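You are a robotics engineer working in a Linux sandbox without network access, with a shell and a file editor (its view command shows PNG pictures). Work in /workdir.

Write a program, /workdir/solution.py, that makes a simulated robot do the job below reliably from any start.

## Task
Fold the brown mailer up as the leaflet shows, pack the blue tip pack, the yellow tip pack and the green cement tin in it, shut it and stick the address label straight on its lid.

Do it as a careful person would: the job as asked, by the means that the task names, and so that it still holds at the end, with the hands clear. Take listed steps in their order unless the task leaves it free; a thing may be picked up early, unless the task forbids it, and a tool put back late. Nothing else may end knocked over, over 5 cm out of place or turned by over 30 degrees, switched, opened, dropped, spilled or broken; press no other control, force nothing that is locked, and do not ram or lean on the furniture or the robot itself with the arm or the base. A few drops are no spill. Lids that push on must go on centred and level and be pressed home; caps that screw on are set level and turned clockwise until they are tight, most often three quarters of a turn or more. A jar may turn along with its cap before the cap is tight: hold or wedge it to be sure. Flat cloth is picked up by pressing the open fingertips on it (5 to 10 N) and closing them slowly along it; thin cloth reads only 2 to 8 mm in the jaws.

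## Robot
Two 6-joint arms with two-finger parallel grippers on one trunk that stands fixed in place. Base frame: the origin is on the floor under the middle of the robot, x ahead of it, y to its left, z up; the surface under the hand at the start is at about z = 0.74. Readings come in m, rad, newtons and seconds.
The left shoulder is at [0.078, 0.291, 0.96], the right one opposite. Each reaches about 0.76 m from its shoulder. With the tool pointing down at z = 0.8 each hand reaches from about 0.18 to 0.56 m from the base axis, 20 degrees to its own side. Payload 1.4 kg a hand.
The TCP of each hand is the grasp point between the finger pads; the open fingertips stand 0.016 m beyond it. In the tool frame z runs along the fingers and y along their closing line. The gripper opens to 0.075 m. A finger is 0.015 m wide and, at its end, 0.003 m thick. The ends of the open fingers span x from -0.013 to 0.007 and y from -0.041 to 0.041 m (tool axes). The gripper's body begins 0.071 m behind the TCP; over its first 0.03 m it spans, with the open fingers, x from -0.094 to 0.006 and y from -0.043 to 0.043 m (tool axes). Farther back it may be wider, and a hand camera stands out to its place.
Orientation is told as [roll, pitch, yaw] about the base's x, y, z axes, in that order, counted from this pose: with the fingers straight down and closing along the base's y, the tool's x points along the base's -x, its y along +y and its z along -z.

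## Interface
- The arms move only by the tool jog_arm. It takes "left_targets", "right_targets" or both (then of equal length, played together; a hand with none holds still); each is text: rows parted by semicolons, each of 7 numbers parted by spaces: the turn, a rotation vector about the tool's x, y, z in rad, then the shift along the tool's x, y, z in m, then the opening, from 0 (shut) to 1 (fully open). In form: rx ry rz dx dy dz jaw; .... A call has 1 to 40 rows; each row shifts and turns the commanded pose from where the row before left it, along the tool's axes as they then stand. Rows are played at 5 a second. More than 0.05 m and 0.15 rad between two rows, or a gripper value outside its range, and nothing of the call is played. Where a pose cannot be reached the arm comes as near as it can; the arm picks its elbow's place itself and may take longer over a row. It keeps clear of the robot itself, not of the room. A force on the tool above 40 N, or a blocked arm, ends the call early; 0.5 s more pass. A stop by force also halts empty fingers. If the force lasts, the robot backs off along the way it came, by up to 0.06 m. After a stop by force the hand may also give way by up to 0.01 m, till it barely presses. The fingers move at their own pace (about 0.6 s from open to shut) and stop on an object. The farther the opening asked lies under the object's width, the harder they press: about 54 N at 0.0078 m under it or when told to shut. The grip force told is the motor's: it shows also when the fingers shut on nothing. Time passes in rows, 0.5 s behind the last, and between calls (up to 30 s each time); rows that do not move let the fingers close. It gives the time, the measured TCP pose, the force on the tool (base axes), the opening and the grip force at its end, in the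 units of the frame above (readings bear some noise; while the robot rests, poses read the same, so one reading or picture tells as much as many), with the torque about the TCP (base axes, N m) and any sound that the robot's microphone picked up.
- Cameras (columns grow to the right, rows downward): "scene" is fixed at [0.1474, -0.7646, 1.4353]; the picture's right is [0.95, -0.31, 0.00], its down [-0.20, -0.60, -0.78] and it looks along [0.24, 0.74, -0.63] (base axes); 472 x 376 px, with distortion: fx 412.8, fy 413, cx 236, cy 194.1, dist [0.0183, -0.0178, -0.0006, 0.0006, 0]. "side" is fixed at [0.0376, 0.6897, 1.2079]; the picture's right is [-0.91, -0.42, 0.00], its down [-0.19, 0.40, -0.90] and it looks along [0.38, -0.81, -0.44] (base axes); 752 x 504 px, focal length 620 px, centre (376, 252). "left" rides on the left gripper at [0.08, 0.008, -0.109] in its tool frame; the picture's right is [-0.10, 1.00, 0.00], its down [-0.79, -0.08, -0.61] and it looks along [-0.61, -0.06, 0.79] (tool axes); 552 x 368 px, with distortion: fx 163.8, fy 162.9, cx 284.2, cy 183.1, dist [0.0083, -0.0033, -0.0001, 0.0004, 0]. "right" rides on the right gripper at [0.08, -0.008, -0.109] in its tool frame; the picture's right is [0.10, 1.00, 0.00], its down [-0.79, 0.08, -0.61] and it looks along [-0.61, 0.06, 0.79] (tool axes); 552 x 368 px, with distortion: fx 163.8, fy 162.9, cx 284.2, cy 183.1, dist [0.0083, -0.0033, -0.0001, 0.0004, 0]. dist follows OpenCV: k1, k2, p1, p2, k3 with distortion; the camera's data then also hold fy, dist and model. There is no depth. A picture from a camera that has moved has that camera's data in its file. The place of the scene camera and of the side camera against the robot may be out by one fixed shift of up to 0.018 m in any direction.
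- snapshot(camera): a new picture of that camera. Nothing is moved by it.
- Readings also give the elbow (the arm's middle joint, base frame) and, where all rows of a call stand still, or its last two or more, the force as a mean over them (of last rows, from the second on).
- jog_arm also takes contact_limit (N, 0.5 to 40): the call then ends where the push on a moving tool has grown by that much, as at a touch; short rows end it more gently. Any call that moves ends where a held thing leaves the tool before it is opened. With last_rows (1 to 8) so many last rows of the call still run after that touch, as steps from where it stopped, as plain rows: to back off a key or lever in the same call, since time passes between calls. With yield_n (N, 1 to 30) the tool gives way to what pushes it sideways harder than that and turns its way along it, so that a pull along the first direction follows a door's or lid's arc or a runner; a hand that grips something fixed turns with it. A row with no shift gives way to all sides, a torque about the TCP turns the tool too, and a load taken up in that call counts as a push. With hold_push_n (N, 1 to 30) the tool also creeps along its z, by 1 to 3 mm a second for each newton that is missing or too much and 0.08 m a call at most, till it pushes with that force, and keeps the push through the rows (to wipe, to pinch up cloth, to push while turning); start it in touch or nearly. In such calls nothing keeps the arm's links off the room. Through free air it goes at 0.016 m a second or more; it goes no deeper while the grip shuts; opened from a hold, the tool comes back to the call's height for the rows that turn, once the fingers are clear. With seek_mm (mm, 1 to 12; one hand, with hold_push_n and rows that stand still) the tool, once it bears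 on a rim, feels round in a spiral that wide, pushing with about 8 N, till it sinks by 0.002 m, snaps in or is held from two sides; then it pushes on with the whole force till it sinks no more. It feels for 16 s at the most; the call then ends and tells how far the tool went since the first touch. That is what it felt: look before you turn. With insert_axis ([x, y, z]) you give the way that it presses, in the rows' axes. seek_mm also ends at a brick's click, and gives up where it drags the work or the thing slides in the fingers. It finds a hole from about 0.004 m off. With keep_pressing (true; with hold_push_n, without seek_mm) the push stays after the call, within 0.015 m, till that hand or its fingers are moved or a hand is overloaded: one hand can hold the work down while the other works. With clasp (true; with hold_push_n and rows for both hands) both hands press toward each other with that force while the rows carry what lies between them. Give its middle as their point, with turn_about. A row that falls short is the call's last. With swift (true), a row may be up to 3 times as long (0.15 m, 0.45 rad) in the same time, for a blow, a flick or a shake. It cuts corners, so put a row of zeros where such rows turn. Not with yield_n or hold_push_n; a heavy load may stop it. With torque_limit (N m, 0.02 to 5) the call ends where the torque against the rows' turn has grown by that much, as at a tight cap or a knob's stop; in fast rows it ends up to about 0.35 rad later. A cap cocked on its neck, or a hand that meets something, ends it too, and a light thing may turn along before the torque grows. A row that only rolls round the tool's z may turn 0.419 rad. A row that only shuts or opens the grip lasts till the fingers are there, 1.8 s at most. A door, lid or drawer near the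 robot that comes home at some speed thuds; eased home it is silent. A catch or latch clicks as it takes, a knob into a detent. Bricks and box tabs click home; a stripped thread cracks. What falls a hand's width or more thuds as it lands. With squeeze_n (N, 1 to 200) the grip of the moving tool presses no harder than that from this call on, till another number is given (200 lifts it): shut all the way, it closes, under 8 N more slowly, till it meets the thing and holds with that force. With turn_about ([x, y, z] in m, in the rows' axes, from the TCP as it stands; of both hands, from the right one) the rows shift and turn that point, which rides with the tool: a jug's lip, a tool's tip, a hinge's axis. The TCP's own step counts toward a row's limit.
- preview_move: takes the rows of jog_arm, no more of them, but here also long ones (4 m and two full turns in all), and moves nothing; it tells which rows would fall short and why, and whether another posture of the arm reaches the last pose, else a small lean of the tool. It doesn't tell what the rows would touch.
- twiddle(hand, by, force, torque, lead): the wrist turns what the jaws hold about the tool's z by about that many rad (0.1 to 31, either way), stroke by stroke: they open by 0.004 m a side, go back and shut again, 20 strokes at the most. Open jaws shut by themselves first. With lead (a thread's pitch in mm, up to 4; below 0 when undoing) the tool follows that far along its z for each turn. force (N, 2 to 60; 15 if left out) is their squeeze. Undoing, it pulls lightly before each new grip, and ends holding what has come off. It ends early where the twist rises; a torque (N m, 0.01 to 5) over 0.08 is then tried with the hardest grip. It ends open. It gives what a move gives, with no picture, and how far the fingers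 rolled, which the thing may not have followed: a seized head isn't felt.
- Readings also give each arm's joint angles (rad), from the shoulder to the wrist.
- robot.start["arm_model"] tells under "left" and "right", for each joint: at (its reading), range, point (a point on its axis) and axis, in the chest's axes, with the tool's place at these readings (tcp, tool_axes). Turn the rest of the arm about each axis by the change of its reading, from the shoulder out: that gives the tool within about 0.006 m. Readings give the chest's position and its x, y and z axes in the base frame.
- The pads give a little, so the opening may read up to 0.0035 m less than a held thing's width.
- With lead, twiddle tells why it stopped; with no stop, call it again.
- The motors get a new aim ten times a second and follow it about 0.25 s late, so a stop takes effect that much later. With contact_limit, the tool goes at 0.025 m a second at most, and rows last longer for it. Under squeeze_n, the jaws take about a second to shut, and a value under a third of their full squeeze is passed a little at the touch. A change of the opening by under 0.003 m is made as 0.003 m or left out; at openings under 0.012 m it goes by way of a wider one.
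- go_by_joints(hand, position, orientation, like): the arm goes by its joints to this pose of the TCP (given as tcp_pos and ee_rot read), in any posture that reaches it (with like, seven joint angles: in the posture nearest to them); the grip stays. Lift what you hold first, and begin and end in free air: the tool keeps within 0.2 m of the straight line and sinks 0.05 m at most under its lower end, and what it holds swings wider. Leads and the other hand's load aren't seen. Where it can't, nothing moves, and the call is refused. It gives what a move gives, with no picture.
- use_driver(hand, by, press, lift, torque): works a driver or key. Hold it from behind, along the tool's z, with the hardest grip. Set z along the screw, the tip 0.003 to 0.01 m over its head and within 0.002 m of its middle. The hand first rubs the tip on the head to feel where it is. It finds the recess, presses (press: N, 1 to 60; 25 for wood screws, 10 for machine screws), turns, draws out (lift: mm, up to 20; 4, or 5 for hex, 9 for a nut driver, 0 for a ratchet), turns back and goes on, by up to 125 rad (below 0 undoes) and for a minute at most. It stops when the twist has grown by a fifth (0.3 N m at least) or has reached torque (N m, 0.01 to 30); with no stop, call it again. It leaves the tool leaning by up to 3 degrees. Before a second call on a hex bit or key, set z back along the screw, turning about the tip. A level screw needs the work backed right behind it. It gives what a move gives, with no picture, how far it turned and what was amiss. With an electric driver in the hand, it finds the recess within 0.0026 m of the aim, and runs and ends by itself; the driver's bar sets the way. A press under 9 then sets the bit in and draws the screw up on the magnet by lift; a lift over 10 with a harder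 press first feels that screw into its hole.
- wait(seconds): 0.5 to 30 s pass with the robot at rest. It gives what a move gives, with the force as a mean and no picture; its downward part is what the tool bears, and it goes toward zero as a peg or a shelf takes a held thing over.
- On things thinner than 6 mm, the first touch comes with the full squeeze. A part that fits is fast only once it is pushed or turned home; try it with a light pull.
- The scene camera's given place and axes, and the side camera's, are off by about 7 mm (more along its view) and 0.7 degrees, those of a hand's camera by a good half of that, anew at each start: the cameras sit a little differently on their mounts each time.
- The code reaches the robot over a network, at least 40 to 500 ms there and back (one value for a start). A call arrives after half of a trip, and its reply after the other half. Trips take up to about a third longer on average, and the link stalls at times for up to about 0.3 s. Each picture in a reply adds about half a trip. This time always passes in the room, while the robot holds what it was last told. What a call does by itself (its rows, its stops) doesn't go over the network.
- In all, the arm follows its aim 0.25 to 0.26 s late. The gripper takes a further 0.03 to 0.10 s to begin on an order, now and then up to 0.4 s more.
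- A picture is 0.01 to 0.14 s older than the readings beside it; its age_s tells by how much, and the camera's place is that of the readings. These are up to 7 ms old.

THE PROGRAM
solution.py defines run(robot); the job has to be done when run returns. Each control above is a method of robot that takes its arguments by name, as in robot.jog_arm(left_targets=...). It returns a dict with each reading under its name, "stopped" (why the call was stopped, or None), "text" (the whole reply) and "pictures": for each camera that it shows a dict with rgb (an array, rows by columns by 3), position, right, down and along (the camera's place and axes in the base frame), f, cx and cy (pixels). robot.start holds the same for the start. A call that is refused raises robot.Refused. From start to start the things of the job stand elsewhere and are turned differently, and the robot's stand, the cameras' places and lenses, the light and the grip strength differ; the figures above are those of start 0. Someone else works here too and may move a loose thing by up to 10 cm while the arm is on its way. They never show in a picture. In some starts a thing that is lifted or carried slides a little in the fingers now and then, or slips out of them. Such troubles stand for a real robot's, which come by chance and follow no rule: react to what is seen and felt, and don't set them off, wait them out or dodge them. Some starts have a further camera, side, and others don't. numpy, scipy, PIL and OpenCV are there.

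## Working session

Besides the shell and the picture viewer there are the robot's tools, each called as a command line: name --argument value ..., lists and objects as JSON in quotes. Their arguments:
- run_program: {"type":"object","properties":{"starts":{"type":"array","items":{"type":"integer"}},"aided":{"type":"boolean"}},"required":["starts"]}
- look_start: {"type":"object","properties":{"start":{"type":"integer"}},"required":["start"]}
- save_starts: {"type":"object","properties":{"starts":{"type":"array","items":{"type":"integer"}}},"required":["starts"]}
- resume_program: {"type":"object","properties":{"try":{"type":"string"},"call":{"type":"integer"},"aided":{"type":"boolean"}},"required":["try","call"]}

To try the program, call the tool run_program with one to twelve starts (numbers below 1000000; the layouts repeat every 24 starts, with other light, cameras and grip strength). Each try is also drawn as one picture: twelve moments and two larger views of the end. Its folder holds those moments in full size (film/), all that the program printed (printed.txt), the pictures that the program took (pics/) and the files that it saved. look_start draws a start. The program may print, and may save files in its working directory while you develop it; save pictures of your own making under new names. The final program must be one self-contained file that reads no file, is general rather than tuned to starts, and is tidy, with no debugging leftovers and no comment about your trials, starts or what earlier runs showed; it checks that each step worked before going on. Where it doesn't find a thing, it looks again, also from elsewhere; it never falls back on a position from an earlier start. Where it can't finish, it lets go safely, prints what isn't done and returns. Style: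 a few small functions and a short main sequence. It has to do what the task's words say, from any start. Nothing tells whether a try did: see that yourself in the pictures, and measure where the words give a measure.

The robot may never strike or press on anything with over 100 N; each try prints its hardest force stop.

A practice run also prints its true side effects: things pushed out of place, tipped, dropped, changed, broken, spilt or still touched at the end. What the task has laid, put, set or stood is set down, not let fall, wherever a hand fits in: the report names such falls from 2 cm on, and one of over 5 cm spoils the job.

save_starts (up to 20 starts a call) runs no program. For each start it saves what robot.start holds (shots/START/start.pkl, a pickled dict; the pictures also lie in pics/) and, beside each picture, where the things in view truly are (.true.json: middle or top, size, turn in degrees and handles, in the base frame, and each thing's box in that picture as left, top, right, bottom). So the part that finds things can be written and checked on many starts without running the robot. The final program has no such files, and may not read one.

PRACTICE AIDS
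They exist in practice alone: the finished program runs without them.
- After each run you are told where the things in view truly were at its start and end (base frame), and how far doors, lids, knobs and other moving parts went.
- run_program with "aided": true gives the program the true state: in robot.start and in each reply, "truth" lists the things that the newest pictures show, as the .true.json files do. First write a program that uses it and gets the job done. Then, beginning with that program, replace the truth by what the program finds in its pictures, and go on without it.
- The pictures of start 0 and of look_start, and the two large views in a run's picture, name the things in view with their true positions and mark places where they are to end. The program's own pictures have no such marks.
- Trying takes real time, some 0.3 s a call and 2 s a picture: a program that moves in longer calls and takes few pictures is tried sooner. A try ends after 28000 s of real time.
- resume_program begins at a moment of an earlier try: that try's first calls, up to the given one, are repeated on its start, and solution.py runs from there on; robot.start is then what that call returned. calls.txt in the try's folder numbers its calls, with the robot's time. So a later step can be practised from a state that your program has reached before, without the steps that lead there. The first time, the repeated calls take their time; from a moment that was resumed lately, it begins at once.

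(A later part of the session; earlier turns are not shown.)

resume_program --try "104_start31" --call 359 --aided true

```text
start 31: the program ran to its end; ended at 565 s after 23 calls; force stops 0; side effects: parcel left back ear is still touched; parcel right side is still touched; parcel right inner is still touched; parcel left front ear is still touched; parcel right roll is still touched; picture: runs/107_start31/film.png
truly, at the start (base frame, m): brown mailer middle [0.448, -0.046, 0.741], turned -83.0 degrees; blue tip pack middle [0.739, 0.276, 0.749], turned 151.0 degrees; brown mailer inside top [0.452, -0.046, 0.743], turned -83.0 degrees; yellow tip pack middle [0.545, 0.288, 0.749], turned -36.0 degrees; green cement tin middle [0.619, 0.181, 0.748], turned 79.0 degrees; address label middle [0.617, -0.38, 0.815], turned -65.0 degrees; brown mailer right front ear middle [0.373, -0.177, 0.741], turned to -0.0 degrees (shut 90.0, open 0.0); brown mailer front wall middle [0.356, -0.058, 0.741], turned to -0.0 degrees (shut 90.0, open 0.0); brown mailer right outer wall middle [0.466, -0.18, 0.741], turned to -0.0 degrees (shut 90.0, open 0.0); brown mailer right wall top middle [0.471, -0.22, 0.741], turned to 0.0 degrees (shut 90.0, open 0.0); brown mailer left front ear middle [0.342, 0.061, 0.741], turned to -0.0 degrees (shut 90.0, open 0.0); brown mailer right inner wall middle [0.476, -0.259, 0.741], turned to 0.0 degrees (shut 90.0, open 0.0); brown mailer right back ear middle [0.555, -0.154, 0.741], turned to 0.0 degrees (shut 90.0, open 0.0); brown mailer left outer wall middle [0.431, 0.087, 0.741], turned to -0.0 degrees (shut 90.0, open 0.0); brown mailer back wall middle [0.54, -0.034, 0.741], turned to -0.0 degrees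 (shut 90.0, open 0.0); brown mailer left wall top middle [0.425, 0.127, 0.741], turned to 0.0 degrees (shut 90.0, open 0.0)
truly, at the end (base frame, m): brown mailer middle [0.416, -0.008, 0.741], turned -87.0 degrees; blue tip pack middle [0.739, 0.276, 0.749], turned 151.0 degrees; brown mailer inside top [0.42, -0.008, 0.743], turned -87.0 degrees; yellow tip pack middle [0.545, 0.288, 0.749], turned -36.0 degrees; green cement tin middle [0.619, 0.181, 0.748], turned 79.0 degrees; address label middle [0.617, -0.38, 0.815], turned -65.0 degrees; brown mailer right outer wall middle [0.42, -0.107, 0.778], turned to 89.7 degrees (shut 90.0, open 0.0); brown mailer right inner wall middle [0.42, -0.097, 0.781], turned to 108.2 degrees (shut 90.0, open 0.0); brown mailer right front ear middle [0.384, -0.105, 0.78], turned to 89.5 degrees (shut 90.0, open 0.0); brown mailer right back ear middle [0.457, -0.102, 0.78], turned to 89.5 degrees (shut 90.0, open 0.0); brown mailer right wall top middle [0.42, -0.103, 0.816], turned to 66.3 degrees (shut 90.0, open 0.0); brown mailer left back ear middle [0.449, 0.097, 0.78], turned to 71.1 degrees (shut 90.0, open 0.0); brown mailer left front ear middle [0.373, 0.093, 0.78], turned to 72.0 degrees (shut 90.0, open 0.0); brown mailer left outer wall middle [0.41, 0.122, 0.76], turned to 29.7 degrees (shut 90.0, open 0.0); brown mailer left wall top middle [0.408, 0.156, 0.78], turned to 1.3 degrees (shut 90.0, open 0.0); brown mailer left lid wing middle [0.486, 0.109, 0.868], turned to 0.1 degrees (shut 90.0, open 0.0)
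truly, parts that move: brown mailer right front ear turns from 90 (shut) to 0 (open) degrees: -0 at the start, -0 to 90 on the way, 89.5 at the end; brown mailer front wall turns from 90 (shut) to 0 (open) degrees: -0 at the start, -0 to -0 on the way, -0 at the end; brown mailer right outer wall turns from 90 (shut) to 0 (open) degrees: -0 at the start, -0 to 90.4 on the way, 89.7 at the end; brown mailer right wall top turns from 90 (shut) to 0 (open) degrees: 0 at the start, 0 to 66.3 on the way, 66.3 at the end; brown mailer left front ear turns from 90 (shut) to 0 (open) degrees: -0 at the start, -0 to 82.6 on the way, 72 at the end; brown mailer right inner wall turns from 90 (shut) to 0 (open) degrees: 0 at the start, 0 to 132.4 on the way, 108.2 at the end; brown mailer right back ear turns from 90 (shut) to 0 (open) degrees: 0 at the start, 0 to 91.1 on the way, 89.5 at the end; brown mailer left outer wall turns from 90 (shut) to 0 (open) degrees: -0 at the start, -0 to 35 on the way, 29.7 at the end
```

```bash
cd /workdir; cat runs/107_start31/log.txt | cut -c1-200
```

```text
  open r [93 -40 73] d[-1 -6 -4] F[1 1 -20] w18.4 [-2.  1. 18.] 0 | [416 -8 741] -87 tilt0 ro90 ri118 rfe90 rt55 rbe90 lbe76 lfe76 lo30
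  squeezed r [94 -40 73] d[1 -6 -4] F[1 1 -20] w10.1 [-1. -1. 18.] 7 | [416 -8 741] -87 tilt0 ro90 ri120 rfe90 rt60 rbe90 lbe76 lfe76 lo30
  eased r [94 -40 73] d[1 -6 -4] F[1 1 -20] w10.1 [-1. -1. 19.] 6 | [416 -8 741] -87 tilt0 ro90 ri119 rfe90 rt60 rbe90 lbe76 lfe76 lo30
  pressed r [96 -44 68] d[2 -10 -9] F[2 1 -33] w9.7 [ 1. -1. 30.] 4 | [416 -8 741] -87 tilt0 ro90 ri117 rfe90 rt63 rbe90 lbe75 lfe76 lo30
  opened r [95 -44 68] d[2 -10 -9] F[2 1 -32] w15.5 [ 1.  1. 29.] 0 | [416 -8 741] -87 tilt0 ro90 ri112 rfe90 rt63 rbe90 lbe74 lfe75 lo30
  lighter r [93 -40 73] d[0 -6 -4] F[1 1 -20] w15.8 [-1. -0. 18.] 1 | [416 -8 741] -87 tilt0 ro90 ri112 rfe90 rt63 rbe90 lbe74 lfe75 lo30
  squeezed r [94 -40 73] d[1 -6 -4] F[1 1 -20] w9.0 [-1.  0. 18.] 18 | [416 -8 741] -87 tilt0 ro90 ri115 rfe90 rt64 rbe90 lbe73 lfe74 lo30
  eased r [94 -40 73] d[1 -6 -4] F[1 1 -20] w9.0 [-1. -1. 18.] 19 | [416 -8 741] -87 tilt0 ro90 ri115 rfe90 rt64 rbe90 lbe73 lfe74 lo30
  pressed r [95 -44 68] d[2 -10 -9] F[1 1 -33] w9.0 [-1. -2. 30.] 19 | [416 -8 741] -87 tilt0 ro90 ri115 rfe90 rt65 rbe90 lbe72 lfe73 lo30
  opened r [94 -44 67] d[0 -10 -10] F[1 0 -31] w15.8 [ 0.  0. 29.] 0 | [416 -8 741] -87 tilt0 ro90 ri109 rfe90 rbe90 rt66 lbe72 lfe73 lo30
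  lighter r [92 -39 72] d[-1 -5 -5] F[1 0 -19] w15.8 [ 2.  3. 16.] 0 | [416 -8 741] -87 tilt0 ro90 ri108 rfe90 rbe90 rt66 lbe71 lfe72 lo30
STOP 382
```

```bash
cd /workdir && wc -l src/*.py tools/*.py && ls
```

```text
    51 src/a_math.py
   138 src/b_arm.py
   102 src/c_box.py
   243 src/d_see.py
   311 src/e_move.py
   196 src/e_watch.py
   216 src/f_hand.py
   195 src/g_place.py
   296 src/h_fold.py
    94 src/i_pack.py
   118 src/j_shut.py
   124 src/k_label.py
    41 src/z_main.py
    18 tools/avg.py
    38 tools/ba.py
    14 tools/body.py
    13 tools/cal11.py
     6 tools/cam.py
    25 tools/col.py
    12 tools/crops.py
   119 tools/dev.py
    58 tools/dry.py
     4 tools/ed.py
    37 tools/errm.py
    19 tools/errm2.py
     7 tools/errm3.py
    29 tools/errm4.py
    23 tools/errm5.py
    84 tools/fit1.py
    15 tools/g1.py
    38 tools/g2.py
    34 tools/kin.py
    22 tools/lay2.py
    26 tools/layouts.py
    66 tools/lib0.py
    74 tools/lib1.py
   107 tools/lib2.py
   115 tools/lib3.py
    84 tools/lib4.py
    18 tools/load.py
    33 tools/map.py
    13 tools/mont.py
    20 tools/pr.py
    31 tools/pr2.py
    14 tools/pr3.py
    22 tools/pr4.py
     8 tools/rect.py
    16 tools/rv.py
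    10 tools/sum.py
    12 tools/t1.py
     7 tools/t2.py
    43 tools/t3.py
     9 tools/t4.py
    13 tools/t5.py
    12 tools/trk.py
    14 tools/vw.py
  3507 total
__pycache__
ck
dry.sh
exp
mk.sh
pics
runs
shots
solution.py
src
src_old
st.sh
start0
tools
v
```

```bash
cd /workdir && cat src/h_fold.py
```

```text
# ---------------------------------------------------------------- folding

BEHIND = .017
ON_BASE = [(abs(u) * 2, (u, v)) for u, v in product((-.06, -.03, 0, .03, .06), (-.02, .01, .04))]
ON_BACK = [(abs(u) * 2, (u, .1)) for u in (-.06, -.04, -.02, 0, .02, .04, .06)]
NEAR_FRONT = [(abs(u + .03) * 2, (u, v)) for u, v in product((-.07, -.05, -.03), (-.035, -.015))]
NEAR_BACK = [(abs(u) * 2 + (v < .06) * .05, (u, v)) for u, v in product((-.07, -.05, -.03, 0, .03, .05, .07), (.035, .09))]
AROUND_BACK = [(abs(u) * 2 + .1, (u, v)) for u, v in product((-.06, -.04, .04, .06), (-.01, .15, .19))]
MIDDLE = [(abs(u) * 2 + abs(v) * 3, (u, v)) for u, v in product((-.06, -.03, 0, .03, .06), (0, .02))]


def pad_on(name, angles, along, flip, tilt, angle, lean, depth=0., jaw=.03):
    """The pad of the rear finger behind a flap's free edge, its tip reaching by depth past that edge."""
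    hinge, axis, way, up = crease(name, angles, 0)
    out, face = crease(name, angles, angle)[2:]
    leaning = turn(-axis, lean)
    R = leaning @ turn(way, tilt) @ axes(-up, axis * flip)
    corner = TIP - .006 * U * np.sign(np.round(R[:, 0] @ leaning @ up, 3))
    down = -leaning @ up if face @ leaning @ up > 0 else -out
    edge = hinge + axis * along + out * PANELS[name].reach() - face * CARD / 2
    return Aim(edge + depth * down, R, jaw, point=corner, finger=np.sign(R[:, 1] @ way))


def pads_along(name, angles, alongs, fuss=1):
    """Places along a flap's edge and turns of the hand, with their costs."""
    return [(cost + fuss * abs(tilt) / 300, partial(pad_on, name, dict(angles), along, flip, tilt))
            for (cost, along), flip, tilt in product(alongs, (1, -1), (0, -12, 12, -24, 24, -36, 36))]


def sweeping(pad, angle, lean=25):
    """A pad on the back of a flap that stands at this angle."""
    aim = pad(angle, np.interp(angle, [15, 60, 120, 165], [lean, 20, 5, 3]), .013)
    return aim.by(Z * max(.002 - aim.p[2], 0))


def pinch_on(name, point, inward, flip, slant, angles):
    """Shut fingertips at a point of a panel, given on the flat blank; they point inward, turned by slant."""
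    R, t = fold(angles)[name]
    return Aim(R @ [*point, CARD / 2] + t, R @ turn(Z, slant) @ axes(inward, np.cross(Z, inward) * flip))


def swung(grip, angle, weight=6):
    """A grip on a back ear, given for the upright wall, with the wall at this angle; it presses the base down."""
    aim = grip.turned(PANELS['back'].hinge, U, angle - 90)
    moment = np.interp(angle, [0, 15, 35], [0, .36, .22])
    under = np.array([aim.p[0], PANELS['back'].hinge[1] - moment / weight, aim.p[2]])
    return aim.on(aim.R.T @ (under - aim.tcp)).but(force=-weight * Z)


class Folder(Placer):
    def pry(self, hand, name, alongs, spots, angle):
        """Lifts a flap off the table by the friction of a pad on its edge, until its crease takes a set."""
        def at(pad, a):
            way, face = crease(name, flat, a)[2:]
            return pad(a, 5 - .3 * a, jaw=.045).but(force=(-way + .3 * face * min(1, a / 14)) * push)
        flat, push = {}, 6.5
        pads, out = pads_along(name, flat, alongs, 6), crease(name, flat, 0)[2]
        pad = pads[self.team(hand, [(cost, [at(pad, 0), at(pad, angle)]) for cost, pad in pads],
                             [{name: 0}, {name: angle}], flap(name), spots, 4 * out)][1]
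        start = pad(0, 5, jaw=.045)
        self.approach(hand, start.by(out * .01 + Z * .03))
        self.move(**{hand: [start.by(out * .006 + Z * .004), start.by(out * .005, force=-3 * Z)]}, step=.01, push=1.5)
        floor = Z * self.felt(hand).p[2]
        self.trace('floor', hand)
        ramp = (.004, 1, 1.5), (.002, 2, 1), (0, 3, 1), (0, 3, 10), (0, push, 10)
        self.move(**{hand: [start.by(floor + out * d, force=-inward * out - down * Z) for d, inward, down in ramp]}, push=1.5, brace=True)
        self.trace('seated', hand)
        self.move(**{hand: [at(pad, a).by(floor) for a in steps(0, angle, 3)]}, step=.006, push=1.5, brace=True)
        self.trace('pried', hand)
        end = self.aim(hand).but(force=NONE)
        self.move(**{hand: [end.by(out * .008), end.by(out * .03 + Z * .015)]}, brace=True)
        self.check(flap(name)[-1], .55 * (angle - 11), 9)

    def get_behind(self, hand, at, start, out):
        behind = at(start).by(out * BEHIND)
        self.approach(hand, behind.by(Z * .04))
        self.move(**{hand: [behind, at(start)]}, step=.01)

    def overbend(self, hand, name, alongs, spots, angle):
        """Pushes a flap that stands off the table over onto its neighbour, and lets it come back upright."""
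        start, out = self.angles[name], crease(name, self.angles, 0)[2]
        pads, marks = pads_along(name, self.angles, alongs), np.linspace(start, angle, 6)
        at = partial(sweeping, pads[self.team(hand, [(cost, [sweeping(pad, a) for a in marks]) for cost, pad in pads],
                                              [{name: a} for a in marks], flap(name), spots, 3 * out)][1])
        self.get_behind(hand, at, start, out)
        self.follow(hand, at, steps(start, angle, 14), 14)
        self.trace('over', hand)
        self.move(**{hand: [at(a) for a in steps(angle, angle * .44, 10)]}, brace=True)
        self.move(**{hand: at(angle * .44).by(out * .005 + Z * .04)})
        self.check(name, angle * .51, angle * .4)

    def start_front(self):
        """Gets a fingertip under the raised right front ear, lifts the front wall by the ear's root and sets the ear flat again."""
        def at(pad, a):
            out, face = crease('front', {}, a)[2:]
            return pad(a, np.interp(a, [35, 85], [30, 8]), .008).but(
                force=-out * np.interp(a, [35, 67], [5.5, 0]) + face * np.interp(a, [0, 14, 40], [0, 4, 2.5]))

        def pinched(pad, a):
            hinge, axis = crease(ear, {'front': 85})[:2]
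            return pad(85, 5, .015, CARD).on(TIP).by(.011 * U, jaw=0).turned(hinge, axis, a)
        ear, start, pads = 'right front ear', self.angles['front'], pads_along('front', {}, [(0, -.104)], 20)
        options = [(cost, [at(pad, 5), at(pad, 50), pinched(pad, -30)]) for cost, pad in pads]
        pad = pads[self.team('right', options, [{}, {'front': 50}, {'front': 85}], ['front', ear], NEAR_FRONT, -4 * V)][1]
        if start > 9:
            self.get_behind('right', lambda a: at(pad, a).but(force=NONE), start, -V)
        else:
            entry = pad(0, 30).by([.022, -.002, 0])
            self.approach('right', entry.by(-V * .006 + Z * .033))
            self.move(right=[entry.by(Z * .004), entry.but(force=-2 * Z)], step=.01, push=1)
            self.trace('floor', 'right')
            entry = entry.by(V * .009 + Z * (self.felt('right').p[2] - entry.p[2] + .0005))
            self.move(right=[entry.but(force=2.5 * V), entry.by(-.021 * U, force=[-3, 3.5, 1])], step=.005, push=1, brace=True)
            self.trace('wedged', 'right')
        self.follow('right', partial(at, pad), [max(start, 5)] + [a for a in (12, 22, 35, 50, 67, 85) if a > start + 3], steer=0)
        self.move(right=[pinched(pad, 0).but(jaw=.02, force=2.5 * V), pinched(pad, 0).but(force=2 * V)], step=.006, squeeze=200, brace=True)
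        self.grasped('right')
        eased = pinched(pad, -10)
        self.move(right=[eased, pinched(pad, -30), eased, eased.but(jaw=.04), eased.by(Z * .035, jaw=.04)])
        self.angles[ear] = 0
        self.check('front', 45, 15)

    def stand_front(self):
        ear = 'right front ear'
        self.settle()
        if self.angles['front'] < 9 and self.angles[ear] < 9:
            self.pry('right', ear, [(0, -.012), (.05, 0)], NEAR_FRONT, 42)
        if self.angles['front'] < 9 or self.angles[ear] > 9:
            self.start_front()
        if self.angles['front'] < 60:
            self.overbend('right', 'front', [(abs(u) * 2, u) for u in (-.07, -.05, -.03, .03, .05, .07)], ON_BASE, 148)

    def turn_front_ear(self, hand):
        """Pinches an ear of the standing front wall and turns it in, far past square, so that it stays in."""
        def at(flip, slant, a):
            return pinch_on(ear, (SIDES[hand] * .128, -.111), V, flip, slant, {'front': self.angles['front'] + 5, ear: a})
        ear, far = hand + ' front ear', [(0, (-SIDES[hand] * u, v)) for u, v in ((.06, 0), (.06, .1), (.135, 0))]
        self.settle()
        start, wall = self.angles[ear], {'front': self.angles['front'] + 5}
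        ways = list(product((1, -1), range(-30, 31, 10), (max(start, first) for first in (10, 22, 34))))
        options = [((abs(slant) + first) / 200, [at(flip, slant, a) for a in np.linspace(first, 157, 5)]) for flip, slant, first in ways]
        *way, first = ways[self.team(hand, options, [{**wall, ear: a} for a in np.linspace(start, 157, 5)], [ear, 'front'], far)]
        at = partial(at, *way)
        astride = at(first).but(p=at((start + first) / 2).p, jaw=.045)
        self.approach(hand, astride.by(-astride.R[:, 2] * .04))
        self.move(**{hand: [astride, at(first)]}, step=.01, squeeze=200)
        self.grasped(hand)
        self.move(**{hand: [at(a) for a in steps(first, 157, 10)]})
        self.trace('turned', hand)
        free = at(85).but(jaw=.025)
        self.move(**{hand: [at(a) for a in steps(157, 85, 10)] + [free, free.by(-free.R[:, 2] * .04)]})
        self.check(ear, 82, 60)

    def stand_back_ear(self, hand):
        ear, alongs = hand + ' back ear', [(0, SIDES[hand] * .008)]
        self.settle()
        if self.angles[ear] < 9:
            self.pry(hand, ear, alongs, NEAR_BACK, 50)
        self.overbend(hand, ear, alongs, NEAR_BACK + AROUND_BACK, 176)

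    def start_side(self, hand):
        """Raises an inner wall, pushes it upright, pinches it and lifts the outer wall by it."""
        def lifted(pad, a, upright=90):
            hinge = crease(top, {outer: a})[0]
            return pad(upright, 90 - upright, .018, CARD).on(TIP).by(hinge - PANELS[top].hinge, jaw=0)
        out, (outer, top, inner) = SIDES[hand] * U, flap(hand + ' outer')
        self.settle()
        if self.angles[outer] > 20:
            return
        if self.angles[top] + self.angles[inner] < 9:
            self.pry(hand, top, [(0, 0), (.1, .025), (.1, -.025)], MIDDLE, 55)
        start, pads = self.angles[outer] + self.angles[top] + self.angles[inner], pads_along(top, {}, [(0, 0)], 3)
        ways = [(cost + (25 - lean) / 60, pad, partial(sweeping, pad, lean=lean)) for (cost, pad), lean in product(pads, (25, 17, 10))]
        options = [(cost, [at(start).by(out * BEHIND), lifted(pad, 0), lifted(pad, 88)]) for cost, pad, at in ways]
        states = [{}, {top: 90, inner: 0}, {outer: 88, top: 2, inner: 0}]
        pad, at = ways[self.team(hand, options, states, flap(outer), MIDDLE, 3 * out)][1:]
        self.get_behind(hand, at, start, out)
        self.follow(hand, at, steps(start, 88, 16))
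        self.move(**{hand: [lifted(pad, 5).but(jaw=.015), lifted(pad, 5)]}, step=.01, squeeze=200, brace=True)
        self.grasped(hand)
        self.follow(hand, partial(lifted, pad), steps(5, 88, 14))
        end = lifted(pad, 50, 70)
        self.move(**{hand: [lifted(pad, 70, 80), end, end.but(jaw=.05), end.by(-end.R[:, 2] * .04, jaw=.05)]}, brace=True)
        self.angles.update({top: 4, inner: 19})
        self.check(outer, 39, 20)

    def raise_back(self, hand, angle):
        """Pinches a standing back ear, takes the back wall over from the other hand and swings it up to an angle."""
        def at(tilt, splay, a):
            grip = Aim([s * .095, .034, .036], leaning(90 - start + tilt))
            return swung(grip.turned([s * .095, .0563, 0], s * Z, np.interp(a - start, [0, 25], [ajar, splay])), a)
        s, ear, start = SIDES[hand], hand + ' back ear', self.angles['back']
        ajar, ways, marks = 90 - self.angles[ear], list(product(range(-15, 31, 5), (0, 8, 16, 22))), np.linspace(start, angle, 8)
        options = [((tilt + 2 * splay) / 200, [at(tilt, splay, a) for a in marks]) for tilt, splay in ways]
        way = ways[self.pick(hand, options, [{'back': a} for a in marks], [ear, 'back'])]
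        self.pinch(hand, at(*way, start))
        if self.goal[OTHER[hand]].force.any():
            self.let_go(OTHER[hand], back=.04, up=.03)
        self.move(**{hand: [at(*way, a) for a in steps(start, angle, 4)]})
        self.trace('swung', hand)
        self.angles.update({'back': angle, ear: 90 - way[1] * .8})

    def hold_walls(self):
        """The left hand draws the front wall upright with one fingertip on its ear, and sets the other tip on the back ear."""
        def edge(wall, point, angle):
            R, t = fold({**self.angles, wall: angle})[f'left {wall} ear']
            return R @ [*point, CARD / 2] + t

        def at(lean, a, share=0., weight=4):
            span = edge('back', (-.122, .1256), 88) - front(88)
            x, y = turn(span, -lean) @ unit(np.cross(span, -Z)), unit(span)
            return Aim(front(a) + share * span, np.c_[x, y, np.cross(x, y)], norm(span) - CARD, -weight * Z,
                       TIP + V * norm(span) * (share - .5))
        self.look('left', 'scene', spans={'front': (55, 90)})
        front, start, leans = partial(edge, 'front', (-.139, -.1168)), self.angles['front'], (0, 6, 12, 18)
        options = [(lean / 100, [at(lean, a) for a in (start, 88)]) for lean in leans]
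        roller = Aim([.09, -.034, .077], leaning(30), force=-34 * Z, point=PALM)
        at = partial(at, leans[self.pick('left', options, [{}, {'front': 88}], ['front', 'left front ear', 'left back ear'], roller)])
        self.touch_down('left', at(start), push=2)
        self.trace('on', 'left')
        self.move(left=[at(a).but(force=V * .7 - 4 * Z) for a in steps(start, 88, 3)] + [at(88, .75, 12)], push=3)
        self.trace('both', 'left')
        self.let_go('right', back=.04, up=.045)
        self.angles.update(back=88, front=88)
        self.look('right', *self.fixed, spans={'front': (60, 95), 'back': (40, 95)})
        if min(self.angles['front'], self.angles['back']) < 81:
            raise Failed('the walls are not held upright')

    def roll(self, hand):
        """Pushes a side flap up and over the ears, squeezes its inner wall against the outer one and presses it home."""
        def state(a):
            outer = min(a - bent, 90)
            top = np.interp(a - outer, [0, 90, 180], [0, 25, 70])
            return dict(zip(parts, (outer, top, a - outer - top)))

        def at(v, tilt, a):
            R, t = fold(state(a))[parts[2]]
            point = R @ [s * np.interp(a, [75, 110], [.234, .226]), v, -np.interp(a, [150, 200], [.003, 0])] + t
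            lean = np.interp(a, [60, 110, 190, 245], [35, 25, 20, 0])
            hand_axes = turn(s * V, lean) @ leaning(tilt)
            jaw = (np.interp(a, [170, 195, 260], [.12, .104, .1]) - s * point[0]) / np.cos(rad(lean))
            jaw = np.interp(a, [65, 115], [0, OPEN]) if a < 180 else jaw
            return Aim(point, hand_axes, np.clip(jaw, 0, OPEN), finger=-s * np.sign(hand_axes[0, 1]))

        def palm(v, tilt):
            return Aim([s * .095, v - .027, .077], leaning(tilt), .012, point=PALM)
        s, parts, ears = SIDES[hand], flap(hand + ' outer'), [hand + ' front ear', hand + ' back ear']
        bent = self.angles[parts[1]] + self.angles[parts[2]]
        start, ways = self.angles[parts[0]] + bent, list(product((-.014, -.007), (26, 29, 32)))
        marks = np.linspace(start, 265, 8)
        options = [(tilt / 100, [at(v, tilt, a) for a in marks] + [palm(v, tilt)]) for v, tilt in ways]
        way = ways[self.pick(hand, options, [state(a) for a in (*marks, 265)], parts + ears)]
        self.get_behind(hand, partial(at, *way), start, s * U)
        self.steady(OTHER[hand])
        self.angles.update(state(150))
        self.follow(hand, partial(at, *way), [a for a in steps(start, 180, 17) if start < 175] + [194, 208, 222, 236, 250], 20)
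        self.move(**{hand: self.aim(hand).on(TIP).but(jaw=0, force=NONE)}, squeeze=200)
        self.grasped(hand, .005, .016)
        self.latch(hand, palm(*way).by(U * (self.felt(hand).p[0] - s * .095)))
        self.locked.update(dict.fromkeys(parts + ears + ['front', 'back'], 89.6))
        self.angles.update(self.locked)

    def latch(self, hand, home):
        """Presses a rolled wall down with the palm while the fingers squeeze it and let it go, till its tabs click."""
        light, firm, clicks = home.but(force=-10 * Z), home.but(force=-36 * Z), self.clicks
        self.move(**{hand: [self.aim(hand).but(jaw=.012), home.by(Z * .008), home.by(Z * .003), light]}, step=.005, push=5)
        for peak in 0, 40, 44, 48:
            self.move(**{hand: [light] + [light.but(jaw=0)] * 5 + [firm.but(jaw=0)] * 2}, push=5, squeeze=7)
            self.trace('press', hand)
            self.move(**{hand: [firm.but(jaw=.015)] * 3})
            if peak and self.clicks == clicks:
                self.shove(hand, peak)
            if self.clicks > clicks:
                return self.move(**{hand: home.but(force=-15 * Z, jaw=0)}, squeeze=30)
        raise Failed(f'the {hand} wall has not clicked home')

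    def close_right(self):
        self.settle()
        self.park('right')
        if self.angles['back'] < 30:
            self.raise_back('left', 45)
        self.raise_back('right', 88)
        self.hold_walls()
        self.roll('right')
        self.let_go('left', self.goal['left'].jaw + .004)

    def close_left(self):
        if not self.holding('right'):
            self.settle()
            self.move(right=self.take_wall('right').but(force=-13 * Z))
        self.look('left', 'scene', spans={'left outer': (20, 70)})
        self.roll('left')
        self.let_go('right', back=.08)
        self.let_go('left', back=.08)
```

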